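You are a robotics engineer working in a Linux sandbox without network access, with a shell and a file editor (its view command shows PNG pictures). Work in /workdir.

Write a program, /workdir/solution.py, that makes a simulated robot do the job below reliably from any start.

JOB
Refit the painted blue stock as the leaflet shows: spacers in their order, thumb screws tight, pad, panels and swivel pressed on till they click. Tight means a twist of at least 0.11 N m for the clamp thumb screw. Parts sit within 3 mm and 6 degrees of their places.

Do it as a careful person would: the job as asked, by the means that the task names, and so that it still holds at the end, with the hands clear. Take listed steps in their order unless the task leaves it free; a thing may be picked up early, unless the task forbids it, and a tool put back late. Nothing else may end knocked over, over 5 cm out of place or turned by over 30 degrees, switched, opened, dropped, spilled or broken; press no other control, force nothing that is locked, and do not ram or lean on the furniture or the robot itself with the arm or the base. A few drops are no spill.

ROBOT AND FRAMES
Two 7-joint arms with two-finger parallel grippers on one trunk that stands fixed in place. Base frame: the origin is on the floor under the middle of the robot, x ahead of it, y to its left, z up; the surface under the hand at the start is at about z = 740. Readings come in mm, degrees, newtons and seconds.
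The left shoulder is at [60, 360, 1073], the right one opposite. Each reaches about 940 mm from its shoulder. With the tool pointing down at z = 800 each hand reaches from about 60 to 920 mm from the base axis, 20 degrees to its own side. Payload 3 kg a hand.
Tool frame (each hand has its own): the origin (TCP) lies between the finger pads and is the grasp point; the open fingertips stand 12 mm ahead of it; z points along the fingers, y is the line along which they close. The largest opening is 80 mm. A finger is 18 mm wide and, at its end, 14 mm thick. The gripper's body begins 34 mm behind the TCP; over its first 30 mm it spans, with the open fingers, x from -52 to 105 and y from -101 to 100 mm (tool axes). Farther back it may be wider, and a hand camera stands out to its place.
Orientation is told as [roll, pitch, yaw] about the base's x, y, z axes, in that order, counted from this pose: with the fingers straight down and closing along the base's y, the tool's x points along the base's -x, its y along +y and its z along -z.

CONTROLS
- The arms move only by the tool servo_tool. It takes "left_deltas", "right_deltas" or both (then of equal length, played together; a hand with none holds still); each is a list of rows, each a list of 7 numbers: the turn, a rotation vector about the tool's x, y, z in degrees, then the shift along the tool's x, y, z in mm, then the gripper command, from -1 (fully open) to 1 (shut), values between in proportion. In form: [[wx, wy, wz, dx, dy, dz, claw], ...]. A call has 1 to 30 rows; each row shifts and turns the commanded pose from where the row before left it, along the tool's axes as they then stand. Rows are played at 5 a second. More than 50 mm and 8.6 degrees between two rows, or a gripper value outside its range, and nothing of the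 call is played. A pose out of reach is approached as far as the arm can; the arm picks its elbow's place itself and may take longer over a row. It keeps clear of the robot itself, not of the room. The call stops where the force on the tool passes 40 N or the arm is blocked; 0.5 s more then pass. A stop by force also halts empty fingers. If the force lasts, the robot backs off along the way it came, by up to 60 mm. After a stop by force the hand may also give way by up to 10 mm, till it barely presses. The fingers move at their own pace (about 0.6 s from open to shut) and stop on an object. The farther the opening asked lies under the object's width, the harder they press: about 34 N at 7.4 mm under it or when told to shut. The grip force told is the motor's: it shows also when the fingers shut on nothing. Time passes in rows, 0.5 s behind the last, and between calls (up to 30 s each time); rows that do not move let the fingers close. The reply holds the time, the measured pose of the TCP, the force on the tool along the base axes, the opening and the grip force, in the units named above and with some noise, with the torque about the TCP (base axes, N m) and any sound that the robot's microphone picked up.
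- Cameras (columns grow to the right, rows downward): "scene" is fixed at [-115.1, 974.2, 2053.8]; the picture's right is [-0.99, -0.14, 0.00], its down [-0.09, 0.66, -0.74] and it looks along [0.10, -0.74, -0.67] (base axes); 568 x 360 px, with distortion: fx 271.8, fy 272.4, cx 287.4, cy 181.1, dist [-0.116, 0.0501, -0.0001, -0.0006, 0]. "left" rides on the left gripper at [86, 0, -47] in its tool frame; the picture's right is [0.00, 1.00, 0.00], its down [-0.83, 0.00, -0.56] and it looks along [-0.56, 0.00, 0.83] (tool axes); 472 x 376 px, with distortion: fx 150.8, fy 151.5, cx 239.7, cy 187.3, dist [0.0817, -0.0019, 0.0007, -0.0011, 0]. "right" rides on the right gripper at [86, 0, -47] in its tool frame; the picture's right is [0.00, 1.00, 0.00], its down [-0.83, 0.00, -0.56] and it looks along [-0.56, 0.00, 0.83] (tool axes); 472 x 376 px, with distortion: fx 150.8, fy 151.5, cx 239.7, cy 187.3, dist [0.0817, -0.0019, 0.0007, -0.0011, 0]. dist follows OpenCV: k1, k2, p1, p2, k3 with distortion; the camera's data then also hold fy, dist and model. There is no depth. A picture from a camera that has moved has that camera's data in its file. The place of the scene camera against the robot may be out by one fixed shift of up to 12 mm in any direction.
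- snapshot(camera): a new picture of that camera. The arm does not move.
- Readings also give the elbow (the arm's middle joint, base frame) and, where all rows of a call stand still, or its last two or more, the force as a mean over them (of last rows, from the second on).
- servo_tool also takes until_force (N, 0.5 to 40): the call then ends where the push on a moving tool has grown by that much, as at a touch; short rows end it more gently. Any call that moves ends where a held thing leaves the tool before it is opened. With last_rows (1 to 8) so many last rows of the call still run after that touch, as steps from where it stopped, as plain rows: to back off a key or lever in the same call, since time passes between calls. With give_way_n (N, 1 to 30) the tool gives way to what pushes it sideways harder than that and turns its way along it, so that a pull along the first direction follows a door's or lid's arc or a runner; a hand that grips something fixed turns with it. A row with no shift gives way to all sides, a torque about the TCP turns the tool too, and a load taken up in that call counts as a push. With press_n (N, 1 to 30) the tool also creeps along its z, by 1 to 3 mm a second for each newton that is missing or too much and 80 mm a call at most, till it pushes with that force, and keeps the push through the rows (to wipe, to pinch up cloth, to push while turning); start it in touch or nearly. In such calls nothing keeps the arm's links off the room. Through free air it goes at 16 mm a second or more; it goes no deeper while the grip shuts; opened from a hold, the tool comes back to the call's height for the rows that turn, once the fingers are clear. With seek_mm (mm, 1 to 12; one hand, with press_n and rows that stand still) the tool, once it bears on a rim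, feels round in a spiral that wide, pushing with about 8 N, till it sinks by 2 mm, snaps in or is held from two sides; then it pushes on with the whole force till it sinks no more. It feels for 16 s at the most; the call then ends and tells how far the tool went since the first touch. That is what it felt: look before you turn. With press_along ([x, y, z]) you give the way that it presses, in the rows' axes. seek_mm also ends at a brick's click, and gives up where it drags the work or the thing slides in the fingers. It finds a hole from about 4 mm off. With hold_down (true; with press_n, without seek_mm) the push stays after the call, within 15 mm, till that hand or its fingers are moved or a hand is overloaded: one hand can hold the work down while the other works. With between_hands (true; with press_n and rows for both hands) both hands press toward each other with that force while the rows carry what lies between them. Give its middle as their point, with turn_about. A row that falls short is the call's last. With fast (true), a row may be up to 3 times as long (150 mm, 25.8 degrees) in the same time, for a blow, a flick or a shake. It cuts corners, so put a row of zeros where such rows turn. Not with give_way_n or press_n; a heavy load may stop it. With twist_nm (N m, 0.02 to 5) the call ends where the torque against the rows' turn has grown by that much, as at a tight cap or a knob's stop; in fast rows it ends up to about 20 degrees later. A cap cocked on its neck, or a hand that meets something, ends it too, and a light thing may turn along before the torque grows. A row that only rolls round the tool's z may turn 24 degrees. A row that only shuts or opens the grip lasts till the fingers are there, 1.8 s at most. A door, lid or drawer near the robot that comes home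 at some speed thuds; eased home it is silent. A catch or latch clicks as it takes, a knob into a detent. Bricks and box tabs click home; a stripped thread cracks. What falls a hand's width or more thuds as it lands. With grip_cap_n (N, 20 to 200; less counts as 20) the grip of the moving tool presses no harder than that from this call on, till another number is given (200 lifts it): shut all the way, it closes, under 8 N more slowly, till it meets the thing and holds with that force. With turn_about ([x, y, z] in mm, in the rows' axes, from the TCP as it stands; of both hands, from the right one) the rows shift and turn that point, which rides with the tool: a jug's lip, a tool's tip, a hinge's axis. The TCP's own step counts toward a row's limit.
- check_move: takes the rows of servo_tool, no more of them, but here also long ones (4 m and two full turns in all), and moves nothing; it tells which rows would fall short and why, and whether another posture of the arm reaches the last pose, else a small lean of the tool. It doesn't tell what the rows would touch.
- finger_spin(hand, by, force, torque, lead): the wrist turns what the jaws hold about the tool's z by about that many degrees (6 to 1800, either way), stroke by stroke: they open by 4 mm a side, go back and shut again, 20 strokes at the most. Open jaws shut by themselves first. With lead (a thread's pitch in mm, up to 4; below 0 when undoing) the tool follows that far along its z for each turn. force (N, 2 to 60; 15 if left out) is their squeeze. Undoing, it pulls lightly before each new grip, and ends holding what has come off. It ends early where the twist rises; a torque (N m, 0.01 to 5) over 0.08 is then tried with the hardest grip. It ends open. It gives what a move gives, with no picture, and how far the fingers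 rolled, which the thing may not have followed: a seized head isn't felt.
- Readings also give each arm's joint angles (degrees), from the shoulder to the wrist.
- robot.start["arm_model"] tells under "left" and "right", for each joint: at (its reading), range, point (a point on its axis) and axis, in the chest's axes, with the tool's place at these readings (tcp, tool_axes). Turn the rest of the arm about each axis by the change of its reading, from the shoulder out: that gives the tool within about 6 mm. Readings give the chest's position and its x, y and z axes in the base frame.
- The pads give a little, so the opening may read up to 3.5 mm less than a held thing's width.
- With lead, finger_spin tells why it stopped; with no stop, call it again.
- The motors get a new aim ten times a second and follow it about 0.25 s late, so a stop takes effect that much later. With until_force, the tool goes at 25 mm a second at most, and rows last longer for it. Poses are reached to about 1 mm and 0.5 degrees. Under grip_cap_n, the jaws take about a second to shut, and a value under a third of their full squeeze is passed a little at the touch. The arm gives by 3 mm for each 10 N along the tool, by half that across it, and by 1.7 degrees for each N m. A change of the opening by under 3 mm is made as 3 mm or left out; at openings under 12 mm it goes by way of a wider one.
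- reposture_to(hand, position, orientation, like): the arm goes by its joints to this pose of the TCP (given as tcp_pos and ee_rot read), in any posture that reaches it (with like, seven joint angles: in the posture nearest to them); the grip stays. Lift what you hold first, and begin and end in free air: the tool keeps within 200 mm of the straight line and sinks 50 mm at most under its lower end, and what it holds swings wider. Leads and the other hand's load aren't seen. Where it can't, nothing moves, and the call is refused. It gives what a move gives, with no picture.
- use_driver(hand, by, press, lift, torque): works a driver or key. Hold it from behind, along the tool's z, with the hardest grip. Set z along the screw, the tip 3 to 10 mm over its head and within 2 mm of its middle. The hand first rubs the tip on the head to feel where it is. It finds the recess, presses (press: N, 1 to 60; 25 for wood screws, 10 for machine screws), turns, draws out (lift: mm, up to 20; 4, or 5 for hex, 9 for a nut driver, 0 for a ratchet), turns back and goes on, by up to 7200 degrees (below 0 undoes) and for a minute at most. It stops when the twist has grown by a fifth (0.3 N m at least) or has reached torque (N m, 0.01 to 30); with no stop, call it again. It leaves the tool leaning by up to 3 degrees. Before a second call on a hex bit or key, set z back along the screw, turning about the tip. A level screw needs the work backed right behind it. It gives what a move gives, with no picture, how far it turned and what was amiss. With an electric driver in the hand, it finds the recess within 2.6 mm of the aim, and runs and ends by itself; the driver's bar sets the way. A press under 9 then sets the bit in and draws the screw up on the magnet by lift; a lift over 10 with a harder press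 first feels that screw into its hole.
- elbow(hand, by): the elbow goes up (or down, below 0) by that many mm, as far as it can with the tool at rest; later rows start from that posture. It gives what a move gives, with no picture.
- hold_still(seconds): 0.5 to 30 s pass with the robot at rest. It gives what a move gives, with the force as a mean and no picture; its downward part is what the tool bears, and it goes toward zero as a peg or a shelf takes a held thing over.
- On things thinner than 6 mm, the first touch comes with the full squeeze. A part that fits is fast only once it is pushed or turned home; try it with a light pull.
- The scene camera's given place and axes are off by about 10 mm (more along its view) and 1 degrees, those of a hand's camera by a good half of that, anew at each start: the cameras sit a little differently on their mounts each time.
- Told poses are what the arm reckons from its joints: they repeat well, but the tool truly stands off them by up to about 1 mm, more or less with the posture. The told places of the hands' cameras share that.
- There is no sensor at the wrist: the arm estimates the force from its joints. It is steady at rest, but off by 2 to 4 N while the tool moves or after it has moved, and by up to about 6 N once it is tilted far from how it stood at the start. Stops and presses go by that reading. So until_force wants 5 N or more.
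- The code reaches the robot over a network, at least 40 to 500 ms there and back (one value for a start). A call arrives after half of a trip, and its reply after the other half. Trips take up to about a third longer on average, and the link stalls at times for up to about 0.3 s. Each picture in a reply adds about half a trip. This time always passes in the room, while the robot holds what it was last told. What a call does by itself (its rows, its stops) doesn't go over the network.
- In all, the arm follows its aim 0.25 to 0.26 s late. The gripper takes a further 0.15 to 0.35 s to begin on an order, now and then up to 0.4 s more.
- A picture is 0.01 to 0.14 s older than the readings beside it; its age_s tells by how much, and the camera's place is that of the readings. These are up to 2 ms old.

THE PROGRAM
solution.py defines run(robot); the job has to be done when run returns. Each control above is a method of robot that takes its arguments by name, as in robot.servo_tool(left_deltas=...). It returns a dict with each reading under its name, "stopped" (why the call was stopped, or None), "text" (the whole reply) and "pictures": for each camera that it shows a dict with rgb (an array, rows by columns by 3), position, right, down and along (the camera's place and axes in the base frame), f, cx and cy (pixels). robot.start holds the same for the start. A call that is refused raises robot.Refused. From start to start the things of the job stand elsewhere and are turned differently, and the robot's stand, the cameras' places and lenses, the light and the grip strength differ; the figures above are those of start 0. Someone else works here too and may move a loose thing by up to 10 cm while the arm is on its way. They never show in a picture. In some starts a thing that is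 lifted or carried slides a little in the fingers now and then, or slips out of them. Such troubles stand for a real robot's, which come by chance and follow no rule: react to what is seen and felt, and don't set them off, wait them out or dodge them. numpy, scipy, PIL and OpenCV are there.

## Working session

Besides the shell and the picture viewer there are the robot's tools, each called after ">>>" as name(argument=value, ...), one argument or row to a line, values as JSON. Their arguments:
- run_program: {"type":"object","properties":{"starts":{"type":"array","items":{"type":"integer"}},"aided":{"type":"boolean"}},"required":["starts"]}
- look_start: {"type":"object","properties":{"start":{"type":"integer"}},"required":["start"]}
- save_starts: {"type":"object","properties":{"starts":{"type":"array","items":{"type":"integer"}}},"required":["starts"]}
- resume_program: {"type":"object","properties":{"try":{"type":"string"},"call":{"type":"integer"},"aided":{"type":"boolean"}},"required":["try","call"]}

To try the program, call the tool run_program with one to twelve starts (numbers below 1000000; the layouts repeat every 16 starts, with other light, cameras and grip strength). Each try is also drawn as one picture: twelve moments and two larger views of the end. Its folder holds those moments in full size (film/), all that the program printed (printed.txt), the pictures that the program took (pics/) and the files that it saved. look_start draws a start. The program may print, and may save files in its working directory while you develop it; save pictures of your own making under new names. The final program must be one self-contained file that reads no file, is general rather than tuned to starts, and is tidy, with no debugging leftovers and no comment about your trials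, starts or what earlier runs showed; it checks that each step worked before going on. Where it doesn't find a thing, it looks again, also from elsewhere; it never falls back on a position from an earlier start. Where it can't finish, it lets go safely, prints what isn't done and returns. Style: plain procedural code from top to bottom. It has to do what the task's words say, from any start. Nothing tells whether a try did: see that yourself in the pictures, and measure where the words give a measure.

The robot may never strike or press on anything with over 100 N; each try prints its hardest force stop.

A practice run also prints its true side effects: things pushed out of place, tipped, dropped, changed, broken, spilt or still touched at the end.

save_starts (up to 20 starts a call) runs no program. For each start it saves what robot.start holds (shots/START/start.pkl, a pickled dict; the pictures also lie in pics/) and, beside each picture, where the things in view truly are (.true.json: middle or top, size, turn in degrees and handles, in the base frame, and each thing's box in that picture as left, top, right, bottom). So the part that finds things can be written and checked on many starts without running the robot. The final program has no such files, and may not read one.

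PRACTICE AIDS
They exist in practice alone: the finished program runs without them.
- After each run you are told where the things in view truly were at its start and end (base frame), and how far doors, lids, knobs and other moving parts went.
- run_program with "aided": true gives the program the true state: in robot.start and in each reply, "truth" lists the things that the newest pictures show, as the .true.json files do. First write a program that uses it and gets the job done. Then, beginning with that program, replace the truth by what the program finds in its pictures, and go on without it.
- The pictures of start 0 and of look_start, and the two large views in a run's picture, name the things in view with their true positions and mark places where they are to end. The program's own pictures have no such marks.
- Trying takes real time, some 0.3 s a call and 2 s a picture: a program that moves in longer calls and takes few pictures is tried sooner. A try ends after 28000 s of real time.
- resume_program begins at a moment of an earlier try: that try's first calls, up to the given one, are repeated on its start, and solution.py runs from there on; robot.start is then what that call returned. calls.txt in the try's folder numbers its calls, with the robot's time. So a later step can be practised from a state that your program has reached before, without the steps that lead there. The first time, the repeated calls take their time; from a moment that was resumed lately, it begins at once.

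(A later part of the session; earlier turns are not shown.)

```bash
cd /workdir; cat src/a_head* src/b_motion*
```

```text
"""Refits the blue butt stock: spacers, pad, cheek rest, thumb screws, panels and swivel.

Lengths are in mm. A pose is a pair (position, rotation matrix). The bench frame has the axes of
the stock and its origin on the floor under the place where the stock is first found.
"""
import contextlib
import itertools
import math

import cv2
import numpy as np
from scipy.spatial.transform import Rotation

X, Y, Z = np.eye(3)
DOWN = np.diag([-1.0, 1.0, -1.0])
HANDS = ("left", "right")
SIDE = {"left": 1.0, "right": -1.0}
S = {}


class Trouble(Exception):
    """A step did not work; it may be tried again."""


# ---------------------------------------------------------------- geometry

def vec(*values):
    return np.array(values, float)


def unit(v):
    return v / np.linalg.norm(v)


def turn(vector):
    """Rotation matrix of a rotation vector given in degrees."""
    return Rotation.from_rotvec(np.radians(vector)).as_matrix()


def angle_of(R):
    return np.degrees(Rotation.from_matrix(R).as_rotvec())


def heading(v):
    return math.degrees(math.atan2(v[1], v[0]))


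def wrap(angle):
    return (angle + 180.0) % 360.0 - 180.0


def upright(yaw=0.0, roll=0.0, pitch=0.0):
    """Tool pointing down with this yaw, then leant about the x and the y axis."""
    return turn(vec(roll, pitch, 0)) @ turn(yaw * Z) @ DOWN


def lean_and_yaw(R):
    """Splits a tool rotation into a lean (rotation vector) and a yaw."""
    axis = np.cross(-Z, R[:, 2])
    size = np.linalg.norm(axis)
    lean = axis / max(size, 1e-9) * math.degrees(math.atan2(size, -R[2, 2]))
    return lean, heading((turn(-lean) @ R @ DOWN)[:, 0])


def at(pose, points):
    return pose[0] + np.asarray(points, float) @ pose[1].T


def chain(a, b):
    return at(a, b[0]), a[1] @ b[1]


def inverse(pose):
    return -pose[1].T @ pose[0], pose[1].T


# ---------------------------------------------------------------- moving the arms

STIFFNESS = 2.2


def call(name, **arguments):
    S["reply"] = getattr(S["robot"], name)(**arguments)
    S["clicks"] += any(line.startswith("heard") and ("snap" in line or "click" in line)
                       for line in S["reply"]["text"].split("\n"))
    return S["reply"]


def tool(hand):
    reply = S["reply"]
    R = Rotation.from_euler("xyz", reply[hand + "_ee_rot"], degrees=True).as_matrix()
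    return np.array(reply[hand + "_tcp_pos"], float), R @ DOWN


def force(hand):
    return np.array(S["reply"][hand + "_ft_force"], float)


def opening(hand):
    return S["reply"][hand + "_grip_width"]


def other(hand):
    return HANDS[hand == "left"]


def take_pose_as_aim(hand):
    S["command"][hand] = S["aim"][hand] = tool(hand)


def row(hand, spin=(0, 0, 0), shift=(0, 0, 0)):
    return [*map(float, spin), *map(float, shift), float(np.clip(1 - S["jaws"][hand] / 40, -1, 1))]


def rows_between(hand, start, end, step, spin=8.0):
    whole = angle_of(start[1].T @ end[1])
    count = max(1, math.ceil(max(np.linalg.norm(end[0] - start[0]) / step, np.linalg.norm(whole) / spin)))
    shift = (end[0] - start[0]) / count
    return [row(hand, whole / count, (start[1] @ turn(whole * i / count)).T @ shift) for i in range(count)]


def move(hand, p, R=None, jaws=None, step=45.0, guard=None, rest=0, via=()):
    """Moves along straight lines; with guard it ends at a touch. Returns whether it was stopped."""
    start = S["command"][hand]
    p = np.asarray(p, float)
    R = S["aim"][hand][1] if R is None else R
    if jaws is not None:
        S["jaws"][hand] = jaws
    poses = [start, *via, (p, R)]
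    rows = [r for a, b in zip(poses, poses[1:]) for r in rows_between(hand, a, b, step)] + [row(hand)] * rest
    extra = {"until_force": guard} if guard else {}
    for first in range(0, len(rows), 30):
        stopped = call("servo_tool", **{hand + "_deltas": rows[first:first + 30]}, **extra)["stopped"]
        if stopped:
            break
    now = tool(hand)
    if stopped:
        way = p - start[0]
        gentle = guard and "changed by" in stopped and not via and np.linalg.norm(angle_of(start[1].T @ R)) < 1.5
        reached = start[0] + way * ((now[0] - start[0]) @ way) / max(way @ way, 1e-9)
        S["command"][hand] = (reached, R) if gentle else now
        S["aim"][hand] = (S["command"][hand][0], R if gentle else now[1])
        return True
    miss, twist = now[0] - p, angle_of(R.T @ now[1])
    far = np.linalg.norm(miss) > 1.5 or np.linalg.norm(twist) > 1.5
    share = 1.0 if far else 0.5
    S["command"][hand] = (p + share * miss, R @ turn(share * twist))
    S["aim"][hand] = (p, R)
    return False


def shift(hand, by, **options):
    return move(hand, S["aim"][hand][0] + by, **options)


def settle(hand, p, R=None, **options):
    """Moves, then corrects the small miss that is left. Returns whether it was stopped."""
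    stopped = move(hand, p, R, **options)
    for _ in range(4):
        now = tool(hand)
        twist = np.linalg.norm(angle_of(S["aim"][hand][1].T @ now[1]))
        if stopped or (np.abs(now[0] - p).max() < 0.45 and twist < 0.35):
            break
        stopped = move(hand, p, guard=options.get("guard"))
    return stopped


def feel(hand, by, limit=5.0, step=1.5):
    """Creeps on until a touch; the aim then lies where the tool has got to. Returns how far that is."""
    start, R = S["aim"][hand]
    shift(hand, by, step=step, guard=limit)
    went = (tool(hand)[0] - start) @ unit(by)
    S["aim"][hand] = (start + went * unit(by), R)
    return went


def press(hand, way, newtons, **options):
    R = S["aim"][hand][1]
    call("servo_tool", **{hand + "_deltas": [row(hand)] * 3}, press_n=newtons,
         press_along=[float(v) for v in R.T @ way], **options)
    S["aim"][hand] = (tool(hand)[0], R)
    S["command"][hand] = (tool(hand)[0] + way * newtons / STIFFNESS, R)


def shift_both(left, right, step=3.0):
    count = max(1, math.ceil(max(np.linalg.norm(left), np.linalg.norm(right)) / step))
    rows = {}
    for hand, by in zip(HANDS, (left, right)):
        p, R = S["command"][hand]
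        rows[hand + "_deltas"] = [row(hand, shift=R.T @ by / count)] * count + [row(hand)] * 2
        S["command"][hand] = S["aim"][hand] = (p + by, R)
    if call("servo_tool", **rows)["stopped"]:
        raise Trouble("the two hands were stopped")


def both_places():
    return np.array([tool(hand)[0] for hand in HANDS])


def both_forces():
    return np.array([force(hand) for hand in HANDS])


def settle_both(goals, across):
    """Brings both hands to their goals and leaves their squeeze, along across, as it is."""
    for attempt in range(5):
        misses = goals - both_places()
        misses += np.outer((misses @ across).mean() - misses @ across, across)
        if attempt and np.abs(misses).max() < 0.45:
            break
        shift_both(*misses)


def grip(hand, jaws):
    S["jaws"][hand] = jaws
    call("servo_tool", **{hand + "_deltas": [row(hand)]})
    return opening(hand)


def check_grip(hand):
    if hand in S["held"]:
        name, _, width, _ = S["held"][hand]
        if "left the tool" in (S["reply"]["stopped"] or "") or abs(opening(hand) - width) > 3:
            S["held"][hand][2] = math.inf
            raise Trouble("the %s has slipped" % name)
```

```bash
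cd /workdir; cat src/c_vision* src/d_shapes*
```

```text
# ---------------------------------------------------------------- pictures and silhouette fitting

def view_of(picture, camera, **more):
    """Bundles a picture with what is needed to project into it."""
    u, _, vt = np.linalg.svd(np.array([picture["right"], picture["down"], picture["along"]], float).T)
    return dict(camera=camera, told=(np.array(picture["position"], float), u @ vt), maps={},
                rgb=cv2.GaussianBlur(np.asarray(picture["rgb"], np.float32), (0, 0), 0.6), dist=picture["dist"],
                f=vec(picture["f"], picture["fy"]), middle=vec(picture["cx"], picture["cy"]), **more)


def snap(hand):
    picture = S["robot"].snapshot(camera=hand)["pictures"][hand]
    return view_of(picture, hand, tool=tool(hand), jaws=opening(hand))


def eye(view, change=0.0):
    """Pose of the camera with the correction of its mount."""
    mount = S["mount"][view["camera"]] + change
    return chain(view["told"], (mount[:3], turn(mount[3:])))


def pixels(view, local):
    """Pixel places of points given in the camera's axes."""
    flat = local[..., :2] / np.maximum(local[..., 2:], 1.0)
    x, y = flat[..., 0], flat[..., 1]
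    k1, k2, p1, p2 = view["dist"][:4]
    r2 = np.minimum(x * x + y * y, 6.0)
    gain = 1 + k1 * r2 + k2 * r2 * r2
    bent = [x * gain + 2 * p1 * x * y + p2 * (r2 + 2 * x * x), y * gain + p1 * (r2 + 2 * y * y) + 2 * p2 * x * y]
    return np.stack(bent, -1) * view["f"] + view["middle"]


def project(view, points):
    return pixels(view, at(inverse(eye(view)), points))


def sample(image, uv, outside=0.0):
    uv = np.clip(uv, -50, 2000).astype(np.float32).reshape(-1, uv.shape[-2], 2)
    return cv2.remap(image, uv, None, cv2.INTER_LINEAR, borderValue=outside)


def tint(view, mixes):
    """One-channel picture in which a thing of this colour is bright."""
    if mixes not in view["maps"]:
        colours, table = view["rgb"] / S["white"][view["camera"]], np.array(mixes)
        view["maps"][mixes] = (colours @ table[:, :3].T + table[:, 3]).min(2).astype(np.float32)
    return view["maps"][mixes]


def along_edges(view, corners, seen_from, spacing=3.0):
    """Evenly spaced points on a closed polygon, with the edge that each lies on."""
    following = np.roll(corners, -1, 0)
    uv = np.clip(pixels(view, at(seen_from, corners)), -300, 800)
    ends = np.concatenate([[0], np.cumsum(np.linalg.norm(np.roll(uv, -1, 0) - uv, axis=1))])
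    steps = np.linspace(0, ends[-1], max(8, int(ends[-1] / spacing)), endpoint=False)
    edge = np.clip(np.searchsorted(ends, steps, "right") - 1, 0, len(corners) - 1)
    share = (steps - ends[edge]) / np.maximum(np.diff(ends)[edge], 1e-9)
    way = following[edge] - corners[edge]
    return corners[edge] + share[:, None] * way, way


def hull_of(view, piece, seen_from):
    """Points on the silhouette of a convex piece, with their edge directions."""
    local = at(seen_from, piece)
    flat = local[:, :2] / np.maximum(local[:, 2:], 1.0)
    order = cv2.convexHull(flat.astype(np.float32), returnPoints=False)[:, 0]
    return along_edges(view, piece[order], seen_from)


def paint(view, mask, pieces, pose):
    seen_from = chain(inverse(eye(view)), pose)
    for piece in pieces:
        if at(seen_from, piece)[:, 2].max() > 5:
            uv = pixels(view, at(seen_from, hull_of(view, piece, seen_from)[0]))
            cv2.fillPoly(mask, [np.round(np.clip(uv, -3000, 3000) * 8).astype(np.int32)], 1, shift=3)
    return mask


def covered(view, things=()):
    """Mask of what the hand's own fingers and the given (shape, pose) pairs hide."""
    if "fingers" not in view["maps"]:
        mask = np.zeros(view["rgb"].shape[:2], np.uint8)
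        if "tool" in view:
            paint(view, mask, finger_pieces(view["jaws"]), view["tool"])
            mask[GRIPPER_ROW:] = 1
        view["maps"]["fingers"] = mask
    mask = view["maps"]["fingers"].copy()
    for shape, pose in things:
        paint(view, mask, shape["pieces"], pose)
    return cv2.dilate(mask, np.ones((5, 5), np.uint8))


def contour(view, shape, pose, hidden):
    """Visible silhouette points in the shape's axes, their pixels and their outward normals."""
    seen_from = chain(inverse(eye(view)), pose)
    own = np.zeros_like(hidden)
    if "outline" in shape:
        points, ways = along_edges(view, shape["outline"], seen_from)
        sight = points - inverse(seen_from)[0]
        sight /= np.linalg.norm(sight, axis=1, keepdims=True)
        facing_away = (np.cross(Z, ways) * sight).sum(1) / np.linalg.norm(ways, axis=1) > 0.03
        points, ways = points[facing_away], ways[facing_away]
    else:
        points, ways = map(np.concatenate, zip(*(hull_of(view, piece, seen_from) for piece in shape["pieces"])))
        paint(view, own, shape["pieces"], pose)
    local = at(seen_from, points)
    uv = pixels(view, local)
    tangent = pixels(view, at(seen_from, points + 0.01 * ways)) - uv
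    normal = tangent[:, ::-1] * vec(1, -1) / np.maximum(np.linalg.norm(tangent, axis=1, keepdims=True), 1e-9)
    if not len(uv):
        return points, uv, normal
    free = (sample(hidden, uv + 2 * normal, 1)[0] + sample(hidden, uv - 2 * normal, 1)[0] == 0) & (local[:, 2] > 15)
    free &= sample(own, uv + 2 * normal)[0] == 0
    return points[free], uv[free], normal[free]


def find_edges(image, uv, normal, reach):
    """Offset and strength of the steepest fall of brightness along each normal."""
    steps = np.arange(-math.ceil(2 * reach) - 3, math.ceil(2 * reach) + 4) * 0.5
    line = uv[:, None] + steps[:, None] * normal[:, None]
    side = normal[:, None, ::-1] * vec(1, -1)
    profile = sum(sample(image, line + k * side, np.nan) for k in (-1, 0, 1)) / 3
    fall = np.nan_to_num(profile[:, :-4] - profile[:, 4:])
    steps, inner = steps[3:-3], fall[:, 1:-1]
    peak = (inner >= fall[:, :-2]) & (inner > fall[:, 2:])
    best = np.argmax(inner * peak * np.exp(-0.5 * (steps / reach) ** 2), axis=1)
    rows = np.arange(len(uv))
    before, top, after = (fall[rows, best + k] for k in range(3))
    fine = 0.25 * (before - after) / np.minimum(before - 2 * top + after, -1e-6)
    return steps[best] + np.clip(fine, -0.5, 0.5), np.maximum(top, 0) * peak[rows, best]


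def nudged(pose, change):
    return pose[0] + change[:3], turn(change[3:6]) @ pose[1]


def fit(shape, pose, views, masks, play, reaches=(6, 4, 2.5, 1.5, 1.5), mount_play=0.0):
    """Moves a shape until its silhouette lies on the edges in the views.

    play holds the expected errors of the pose (shift, then turn, along the base axes); with
    mount_play the camera's mount is corrected as well. Returns the pose and the share of the
    silhouette that found an edge.
    """
    play = np.concatenate([play, [0.3], mount_play * vec(1, 1, 1, 0.12, 0.12, 0.12)])
    loose = np.flatnonzero(play)
    total, support = np.zeros(13), 0.0
    for reach in reaches:
        slopes, misses, weights = [], [], []
        for view, mask in zip(views, masks):
            points, uv, normal = contour(view, shape, pose, mask)
            if len(points) < 4:
                continue
            offset, strength = find_edges(tint(view, shape["tint"]), uv, normal, reach)
            local = at(inverse(eye(view)), at(pose, points))
            slope = np.stack([((pixels(view, local + 0.05 * axis) - uv) * normal).sum(1) for axis in (X, Y, Z)], 1) / 0.05
            world = slope @ eye(view)[1].T
            slopes.append(np.hstack([world, np.radians(np.cross(points @ pose[1].T, world)), np.ones((len(uv), 1)),
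                                     -slope, np.radians(np.cross(slope, local))]))
            misses.append(offset - total[6])
            weights.append(np.clip(strength / shape["contrast"], 0, 1) ** 2)
        if not slopes:
            return pose, 0.0
        slopes, misses, weights = np.vstack(slopes)[:, loose], np.concatenate(misses), np.concatenate(weights)
        change = np.zeros(13)
        for scale in (reach, reach / 2, reach / 4, reach / 4):
            trust = weights / (1 + ((misses - slopes @ change[loose]) / scale) ** 2)
            normal_matrix = slopes.T @ (slopes * trust[:, None]) + np.diag(play[loose] ** -2.0)
            change[loose] = np.linalg.solve(normal_matrix, slopes.T @ (trust * misses) - total[loose] / play[loose] ** 2)
        pose, total = nudged(pose, change), total + change
        if mount_play:
            S["mount"][views[0]["camera"]] = S["mount"][views[0]["camera"]] + change[7:]
        support = np.mean(np.sqrt(weights) * np.exp(-0.5 * ((misses - slopes @ change[loose]) / 0.7) ** 2))
    return pose, support


# ---------------------------------------------------------------- shapes
# A part's axes are those of the stock once the part is seated. Its "tint" is the least of some mixes of
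# red, green, blue and a constant, the colours taken against the board's beige; in it the part is bright.
# A grip is a closing axis, a place for the TCP, the width there and a cost.

def box(x, y, z):
    return np.array([(a, b, c) for a in x for b in y for c in z], float)


def skin(x, y, z, spacing):
    """Points on the faces of a box."""
    grids = [np.linspace(low, high, math.ceil((high - low) / spacing) + 1) for low, high in (x, y, z)]
    points = box(*grids)
    return points[(np.isin(points[:, 0], x) | np.isin(points[:, 1], y) | np.isin(points[:, 2], z))]


def slab(length, width, radius, layers):
    """Convex body over a rounded rectangle; layers are pairs of height and inset."""
    arc = np.radians(np.linspace(0, 90, 5))
    return np.vstack([np.c_[sx * (length / 2 - radius + (radius - inset) * np.cos(arc)),
                            sy * (width / 2 - radius + (radius - inset) * np.sin(arc)), np.full(5, z)]
                      for z, inset in layers for sx in (-1, 1) for sy in (-1, 1)])


def rod(start, end, radius):
    start, end = vec(*start), vec(*end)
    way = unit(end - start)
    across = unit(np.cross(way, X if abs(way[0]) < 0.7 else Y))
    ring = [radius * turn(way * angle) @ across for angle in range(0, 360, 24)]
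    return np.vstack([start + ring, end + ring])


def prism(corners, low, high):
    return np.array([(x, y, z) for x, y in corners for z in (low, high)], float)


def shape_of(pieces, tint, contrast=0.15, unseen=(), **more):
    points = np.vstack([*pieces, *unseen])
    return dict(pieces=pieces, tint=tint, contrast=contrast, points=points,
                hull=skin(*zip(points.min(0), points.max(0)), 9), **more)


TABLE, BOARD, AXIS, TOP = 740.0, 752.0, 785.0, 804.0
COOL = ((-1.05, 0.0, 0.85, 0.0),)
DARK = ((-1.05, 0.0, 0.42, 0.21), (0.9, 0.0, -0.7, 0.03))
STEEL = ((-1.05, 0.0, 0.85, 0.0), (0.9, 0.0, -0.7, 0.1))
ON_EDGE = turn(90 * X)

OUTLINE = np.array([
    (68.4, -166.7), (-64.9, -166.9), (-64.8, -142.2), (-45.1, -138.8), (-45.1, -10.5), (-61.6, -6.9), (-60.3, 30.3),
    (-56.1, 33.7), (-25.2, 29.6), (-7.4, 40.7), (-4.9, 48.9), (-6.4, 64.9), (-12.5, 70.9), (-46.4, 85.1),
    (-67.3, 114.5), (-68.5, 166.6), (-36.2, 166.4), (-33.3, 137.7), (-6.3, 123.5), (56.1, 128.0), (61.7, 123.4),
    (59.1, 68.7), (47.5, 41.8)])
BUTT, COMB, ROD_TIPS, ROD_MIDDLE = -167.5, -45.7, -205.0, 1.8
STOCK = shape_of(
    [prism(OUTLINE[list(corners)], -19, 19) for corners in
     ((0, 1, 2, 3), (0, 3, 4, 8, 9, 22), (4, 5, 6, 7, 8), (9, 10, 11, 12, 18, 19, 20, 21, 22), (12, 13, 14, 17, 18),
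      (14, 15, 16, 17))] + [rod((ROD_MIDDLE + x, BUTT, 0), (ROD_MIDDLE + x, ROD_TIPS, 0), 3) for x in (-37.5, 37.5)],
    COOL, 0.25, outline=np.c_[OUTLINE, np.full(len(OUTLINE), 18.5)])


def plate(width, layers, tint, contrast, colour, seat, home):
    grips = [(Y, (x, 0, 20), width - 0.8, abs(x) / 3) for x in (0, -20, 20)]
    return shape_of([slab(134, 38.5, 15, layers) @ ON_EDGE], tint, contrast, kind="plate", colour=colour, grips=grips,
                    angles=(0, 0), spins=[], seat=(ROD_MIDDLE, seat, 0), clear=-25 * Y, thickness=width,
                    home=(9, home, 771.5))


def thumb_screw(y):
    pieces = [slab(25.6, 25.6, 12.8, ((-5.8, 0), (3.8, 0), (5.8, 2))),
              rod((0, 0, -6), (0, 0, -14), 6.2), rod((0, 0, -14), (0, 0, -30.8), 2.7)]
    by_rim = [(turn(yaw * Z) @ Y, (0, 0, 0), 25.5, min(abs(yaw), 20) / 4) for yaw in (0, 8, -8, 16, -16, 60, -60)]
    by_faces = [(Z, (0, 0, 0), 11, 0), (turn(-23 * Y) @ Z, (1.5, 0, -3.6), 11, 1)]
    return shape_of(pieces, DARK, kind="screw", colour="dark", angles=(-8, 53), seat=(-25.7, y, 35.7), clear=5.5 * Z,
                    grips=by_rim + by_faces, spins=[turn(yaw * Z) for yaw in range(30, 360, 30)], rest=turn(-67 * Y))


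SPACER = ((-3.8, 0), (3.8, 0))
SPACERS = ("white spacer", "grey spacer", "orange spacer")
SCREWS = ("first thumb screw", "second thumb screw")
PARTS = {
    SPACERS[0]: dict(plate(8, SPACER, ((-0.4, 0.0, 0.9, 0.0),), 0.15, "white", BUTT - 4, -407),
                     lit=box((-52, 52), (-3, 3), (19,))),
    SPACERS[1]: plate(8, SPACER, COOL, 0.1, "grey", BUTT - 12, -302),
    SPACERS[2]: plate(8, SPACER, ((1.05, -0.96, -0.25, 0.0),), 0.15, "orange", BUTT - 20, -354.5),
    "recoil pad": plate(25.5, ((-12.6, 3), (-8.6, 0), (12.6, 0)), DARK, 0.15, "dark", BUTT - 37, -460.5),
    "cheek rest": shape_of(
        [np.vstack([box((x,), (-59.5, 59.5), (-z, z)) for x, z in ((16, 17.7), (0, 17.7), (-12.3, 11.5), (-14.5, 2))]),
         rod((16, -39, 0), (63.3, -39, 0), 3.9), rod((16, 39, 0), (63.3, 39, 0), 3.9)],
        COOL, unseen=[box((0, 16), (-59, 59), (-19, 19))], kind="cheek", colour="blue", angles=(0, 0),
        grips=[(X, (0.75, y, 4), 30.6, abs(y) / 3) for y in (0, -15, 15)],
        spins=[], seat=(COMB - 16, -74.5, 0), clear=-35 * X),
    SCREWS[0]: thumb_screw(-35.5),
    SCREWS[1]: thumb_screw(-113.5),
    "rubber panel": shape_of(
        [slab(58, 38, 12, ((0, 3), (3, 0), (9, 0), (12.2, 3)))], DARK, unseen=[box((-20, 20), (-3, 3), (-8,))],
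        kind="panel", colour="dark", thickness=12, angles=(-30, 30),
        grips=[(X, (0, y, 12), 56.5, abs(y) / 2) for y in (0, -8, 8)] + [(Y, (x, 0, 12), 37, 3 + abs(x) / 4) for x in (0, -13, 13)],
        spins=[turn(180 * Z)], seat=(24.0, 98.4, 19), clear=3.5 * Z),
    "carbon panel": shape_of(
        [slab(32, 110, 7.5, ((3.5, 0), (7.8, 0), (9.2, 1.5)))], DARK,
        unseen=[box((-3, 3), (-38, 38), (-8,)), box((-16, 16), (-55, 55), (0,))], kind="panel", colour="dark",
        thickness=9, angles=(-23, 23), grips=[(X, (0, y, 11.5), 31, abs(y) / 6) for y in (0, -15, 15, -30, 30)],
        spins=[turn(180 * Z)], seat=(24.3, -47.5, 19), clear=3.5 * Z),
    "swivel": shape_of(
        [rod((0, 0, 5), (0, 0, 7.2), 7), rod((0, -14.5, 25), (0, 14.5, 25), 1.9)], STEEL, 0.1,
        unseen=[rod((0, 0, -15.5), (0, 0, 5), 5), box((-2, 2), (-19, 19), (12, 22))], kind="swivel", colour="grey",
        angles=(0, 0), grips=[(turn(facet * Z) @ X, (0, 0, 8.5), 12.8, 0) for facet in (11.25, -11.25)],
        spins=[turn(180 * Z)], seat=(32.3, -144.4, 25.5), clear=0 * Z, home=(-157, 202.5, 779.5))}

WORK_BOARD = box((-200, 108), (-502, 356), (TABLE, BOARD))
FIXTURES = [box((-172, -142), (182, 337), (BOARD, 772)), box((-72, -21), (266, 288), (BOARD, 764)),
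            box((43, 64), (227, 328), (BOARD, 764)), box((-111, -99), (-393, -291), (BOARD, 764))]
FIXTURES += [box((-36, 54), (y - 13, y + 13), (BOARD, 764)) for y in (-302, -354.5, -407)]
PEGS = [rod((x, y, BOARD), (x, y, 788), 7.5)
        for x, y in ((-70, 14), (-77, 152), (-53, 174), (34, 133), (70, 97), (73, -140))]
NEIGHBOUR = [box((14, 330), (376, 700), (TABLE, 753)), box((60, 330), (425, 700), (TABLE, 800)),
             box((200, 330), (385, 700), (TABLE, 920))]
LEAFLET = [box((8 * i, 260), (-222, 222), (TABLE, TABLE + 11 * i + 6)) for i in range(25)]

GRIPPER_ROW = 335
CAMERA, SIGHT = vec(86, 0, -47), vec(-0.562, 0, 0.827)
FINGER = np.vstack([skin((-9, 9), (0, 14), (-3, 12.5), 4.7), skin((-10, 10), (0, 21), (-15, -9), 7),
                    skin((-13, 13), (0, 33), (-35, -25), 9)])
HAND_BODY = np.vstack([skin((-32, 32), (-101, 101), (-70, -33), 10), skin((-56, -25), (-18, 18), (-80, -43), 10),
                       skin((31, 108), (-18, 18), (-83, -33), 10), skin((-45, 45), (-90, 50), (-230, -110), 25)])


def finger_pieces(jaws):
    """The fingers as the hand's camera sees them."""
    tip = box((-9, 9), (0, 14), (-12, 12.5))
    link = np.vstack([box((-10, 10), (0, 17), (-8,)), box((-16, 16), (0, 45), (-35,))])
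    return [(piece + Y * jaws / 2) * vec(1, side, 1) for piece in (tip, link) for side in (-1, 1)]


def hand_points(*openings):
    fingers = np.vstack([FINGER + Y * jaws / 2 for jaws in openings])
    return np.vstack([fingers, fingers * vec(1, -1, 1), HAND_BODY])
```

```bash
cd /workdir; cat src/e_scene*
```

```text
# ---------------------------------------------------------------- finding things in pictures

CORNER, EXTENT = vec(-330, -660), vec(780, 1280)
TABLE_FRONT, TABLE_END = -240.0, -578.0
GOOD = 0.2
PLAY = {"screw": vec(6, 6, 5, 15, 15, 15), "panel": vec(6, 6, 5, 15, 15, 15), "cheek": vec(6, 6, 3, 1.5, 4, 8),
        "swivel": vec(6, 6, 3, 1.5, 4, 8), "plate": vec(6, 6, 3, 0.3, 4, 8), "on the rods": vec(0.2, 6, 0.2, 0.1, 0.1, 0.3)}


def bench(p, R=np.eye(3)):
    """Pose in the base frame of a pose in the bench frame."""
    return chain(S["bench"], (np.asarray(p, float), R))


def on_bench(points):
    return at(inverse(S["bench"]), points)


def seat(name):
    return chain(S["stock"], (vec(*PARTS[name]["seat"]), np.eye(3)))


def grid(height, cell):
    """Points of a level grid over the bench; its rows run along y."""
    rows, columns = np.indices((EXTENT[::-1] / cell).astype(int))
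    return np.dstack([CORNER[0] + cell * columns, CORNER[1] + cell * rows, np.full(rows.shape, height)])


def from_the_edge(p):
    """How far a point lies inside the board's edges."""
    place = on_bench(p)
    return min(*(place - WORK_BOARD.min(0))[:2], *(WORK_BOARD.max(0) - place)[:2])


def floor_under(p):
    return BOARD if from_the_edge(p) > 0 else TABLE


def likeness(view, colour):
    """How much each pixel looks like this colour, from 0 to 1."""
    if colour not in view["maps"]:
        red, green, blue = np.moveaxis(view["rgb"] / S["white"][view["camera"]], -1, 0)
        warmth = (red - blue) / (red + blue + 0.1)
        ramps = {"blue": [(-warmth - 0.15) / 0.15],
                 "dark": [(0.9 - red) / 0.2, (0.01 - warmth) / 0.06, (warmth + 0.4) / 0.1],
                 "grey": [(0.0 - warmth) / 0.06, (warmth + 0.4) / 0.1, (1.3 - red) / 0.2],
                 "white": [(blue - 0.9) / 0.2, (0.01 - warmth) / 0.04, (warmth + 0.3) / 0.1],
                 "paper": [(0.11 - warmth) / 0.08],
                 "orange": [((red - green) / (red + green + 0.1) - 0.17) / 0.08]}[colour]
        view["maps"][colour] = np.prod(np.clip(ramps, 0, 1), axis=0).astype(np.float32)
    return view["maps"][colour]


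def laid_out(view, colour, plane, mask):
    """A colour's likeness on the points of a plane, and where the picture shows them."""
    uv = project(view, plane)
    seen = sample(mask, uv, 1) == 0
    return sample(likeness(view, colour), uv) * seen, seen


def match(image, pieces, turns, cell):
    """For each cell, the best agreement of the image with the pieces' footprint, and the index of its turn."""
    size = int((np.linalg.norm(np.vstack(pieces), axis=1).max() + 16) / cell)
    scores = []
    for R in turns:
        inside = np.zeros((2 * size + 1, 2 * size + 1), np.uint8)
        for piece in pieces:
            hull = cv2.convexHull(((piece @ R.T)[:, :2] / cell + size).astype(np.float32))
            cv2.fillConvexPoly(inside, np.round(hull * 8).astype(np.int32), 1, shift=3)
        distance = cv2.distanceTransform(1 - inside, cv2.DIST_L2, 3) * cell
        ring = (distance > 6) & (distance < 15)
        kernel = (inside / inside.sum() - 0.8 * ring / ring.sum()).astype(np.float32)
        scores.append(cv2.filter2D(image.astype(np.float32), -1, kernel, borderType=cv2.BORDER_CONSTANT))
    return np.max(scores, 0), np.argmax(scores, 0)


def spot_stock(views):
    """Rough pose of the stock from pictures of the whole table, and how well it matched."""
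    plane = grid(TOP - 8, 4.0) + 560 * X
    turns = [turn(yaw * Z) for yaw in range(-30, 31, 5)]
    best = (None, 0.0)
    for view in views:
        score, which = match(laid_out(view, "blue", plane, covered(view))[0], STOCK["pieces"][:-2], turns, 4.0)
        cell = np.unravel_index(score.argmax(), score.shape)
        if score[cell] > best[1]:
            best = (vec(*plane[cell][:2], AXIS), turns[which[cell]]), score[cell]
    return best


def board_colour(views):
    strip = at(S["bench"], box(np.arange(-195, -85, 5), np.arange(-490, 350, 5), (BOARD,)))
    colours = []
    for view in views:
        uv = project(view, strip)
        colours.append(sample(view["rgb"], uv)[0][sample(covered(view), uv, 1)[0] == 0])
    return np.median(np.vstack(colours), axis=0)


def spot_leaflet(views):
    """Pose of the middle of the leaning leaflet's foot, and how well it matched."""
    plane = grid(TABLE, 4.0)
    paper, seen = np.sum([laid_out(view, "paper", at(S["bench"], plane), covered(view, standing()))
                          for view in views], axis=0)
    turns = [turn(yaw * Z) for yaw in np.arange(-27, 27.1, 1.5)]
    score, which = match(paper / np.maximum(seen, 1) * (plane[..., 0] > 116), [box((-4, 20), (-210, 210), (0,))], turns, 4.0)
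    score *= (plane[..., 0] < 280) & (abs(plane[..., 1] + 50) < 220)
    cell = np.unravel_index(score.argmax(), score.shape)
    return bench(vec(plane[cell][0] - 12, plane[cell][1], 0), turns[which[cell]]), score[cell]


def on_stock(name, pose):
    """Whether a part in this pose is on its way into its seat, or in it."""
    x, y, z = at(inverse(seat(name)), pose[0])
    return {"plate": abs(x) < 6 and -36 < y < 4 and abs(z) < 4, "cheek": -42 < x < 4 and abs(y) < 5 and abs(z) < 8,
            }.get(PARTS[name]["kind"], math.hypot(x, y) < 4 and -4 < z < 9)


def standing(*left_out):
    """The stock, its pegs and all parts that lie somewhere, as (shape, pose) pairs."""
    parts = [(PARTS[name], pose) for name, pose in S["poses"].items() if name not in left_out]
    return [(STOCK, S["stock"]), (dict(pieces=PEGS), S["bench"]), *parts]


def masks_for(name, pose, views):
    """What hides a part or could be taken for it. The stock does neither to a part that sits on its top."""
    things = standing(name)[int(pose[0][2] > TOP - 4):]
    return [covered(view, things) for view in views]


def resting_turns(name):
    """Ways in which a part may lie: the turns to match from above, and the tilts to try with each."""
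    kind = PARTS[name]["kind"]
    if kind == "screw":
        return [np.eye(3)], [turn(yaw * Z) @ turn(80 * Y) for yaw in range(0, 360, 40)]
    tilts = {"cheek": [(0, 0, 0), (0, 0, 180)],
             "panel": [(0, 0, 0), (20, 0, 0), (-20, 0, 0), (0, 20, 0), (0, -20, 0)]}.get(kind, [(0, 0, 0)])
    return [turn(yaw * Z) for yaw in range(-84, 90, 12)], [turn(vec(*tilt)) for tilt in tilts]


def candidates(name, views, count):
    """Likely poses of a part, from matching its footprint with each picture laid onto the bench."""
    shape, turns = PARTS[name], resting_turns(name)[0]
    plane = grid(765.0, 3.0)
    x, y = plane[..., 0], plane[..., 1]
    leaflet = at(inverse(S["leaflet"]), at(S["bench"], plane))
    bare = (x > TABLE_FRONT) & (y > TABLE_END) & (y < 480) & ((y < 415) | (x < 50)) & (x < 260)
    bare &= (leaflet[..., 0] < 0) | (abs(leaflet[..., 1]) > 215)
    bare &= x < WORK_BOARD[:, 0].max() if shape["colour"] in ("white", "grey") else True
    found = []
    for view in views:
        camera = on_bench(eye(view)[0])
        steep = np.linalg.norm(plane - camera, axis=2) < 1.5 * (camera[2] - 765) + 30
        image = laid_out(view, shape["colour"], at(S["bench"], plane), covered(view, standing(name)))[0] * bare
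        score, which = match(image, shape["pieces"][:1], turns, 3.0)
        for cell in map(tuple, np.argwhere((score > 0.3) & (score == cv2.dilate(score, np.ones((11, 11), np.uint8))) & steep)):
            ray = plane[cell] - camera
            height = floor_under(at(S["bench"], plane[cell])) + (19 if shape["kind"] in ("cheek", "plate") else 12)
            found.append((score[cell], bench(camera + ray * (height - camera[2]) / ray[2], turns[which[cell]])))
    poses = []
    for _, pose in sorted(found, key=lambda entry: -entry[0]):
        if all(np.linalg.norm(pose[0] - known[0]) > 18 for known in poses):
            poses.append(pose)
    return poses[:count]


def agreement(shape, pose, views, masks):
    """Share of the silhouette that has the part's colour, less what spills over round it; None if it is hidden."""
    inside, around = [], []
    for view, hidden in zip(views, masks):
        body = paint(view, np.zeros_like(hidden), [shape.get("lit", shape["pieces"][0])], pose)
        whole = paint(view, np.zeros_like(hidden), shape["pieces"], pose)
        ring = cv2.dilate(whole, np.ones((9, 9), np.uint8)) > cv2.dilate(whole, np.ones((5, 5), np.uint8))
        inside.append(likeness(view, shape["colour"])[(hidden == 0) & (body > 0)])
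        around.append(likeness(view, shape["colour"])[(hidden == 0) & ring])
    inside, around = np.concatenate(inside), np.concatenate(around)
    return inside.mean() - 0.7 * around.mean() if min(len(inside), len(around)) > 30 else None


def supported(name, pose, heights):
    """Whether a part could rest in this pose: neither sunk into the bench nor hanging in the air."""
    points = at(pose, PARTS[name]["points"])
    sunk = max(floor_under(p) - p[2] for p in points[np.argsort(points[:, 2])[:8]])
    return on_stock(name, pose) or (sunk < 6 and clearance(heights, pose, PARTS[name]["hull"]) < 5)


def best_fit(name, guesses, views):
    """Fits a part from each guess. Returns the best pose and its score."""
    def remoteness(view):
        return np.linalg.norm(eye(view)[0] - place) + 1000.0 * sample(covered(view), project(view, [place]), 1)[0, 0]

    def scored(guess, reaches):
        pose, support = fit(shape, guess, near, masks, play, reaches)
        return pose, support * (agreement(shape, pose, near, masks) or 0) * (1 if supported(name, pose, heights) else 0.5)

    shape, place, heights = PARTS[name], guesses[0][0], widened(height_map(name), 4)
    near = sorted(views, key=remoteness)[:3]
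    near = near[:2] + [view for view in near[2:] if remoteness(view) < 300]
    masks = masks_for(name, guesses[0], near)
    play = PLAY["on the rods" if name in SPACERS and on_stock(name, guesses[0]) else shape["kind"]]
    rough = sorted((scored(guess, (7, 5, 4, 2.5)) for guess in guesses), key=lambda result: -result[1])
    return max((scored(pose, (3, 2, 1.5)) for pose, _ in rough[:3]), key=lambda result: result[1])


def recognise(name, views, count=4):
    """The best pose for a part anywhere in these pictures, and its score."""
    tilts = resting_turns(name)[1]
    results = [best_fit(name, [(p, R @ tilt) for tilt in tilts], views) for p, R in candidates(name, views, count)]
    return max(results, key=lambda result: result[1], default=(None, 0.0))
```

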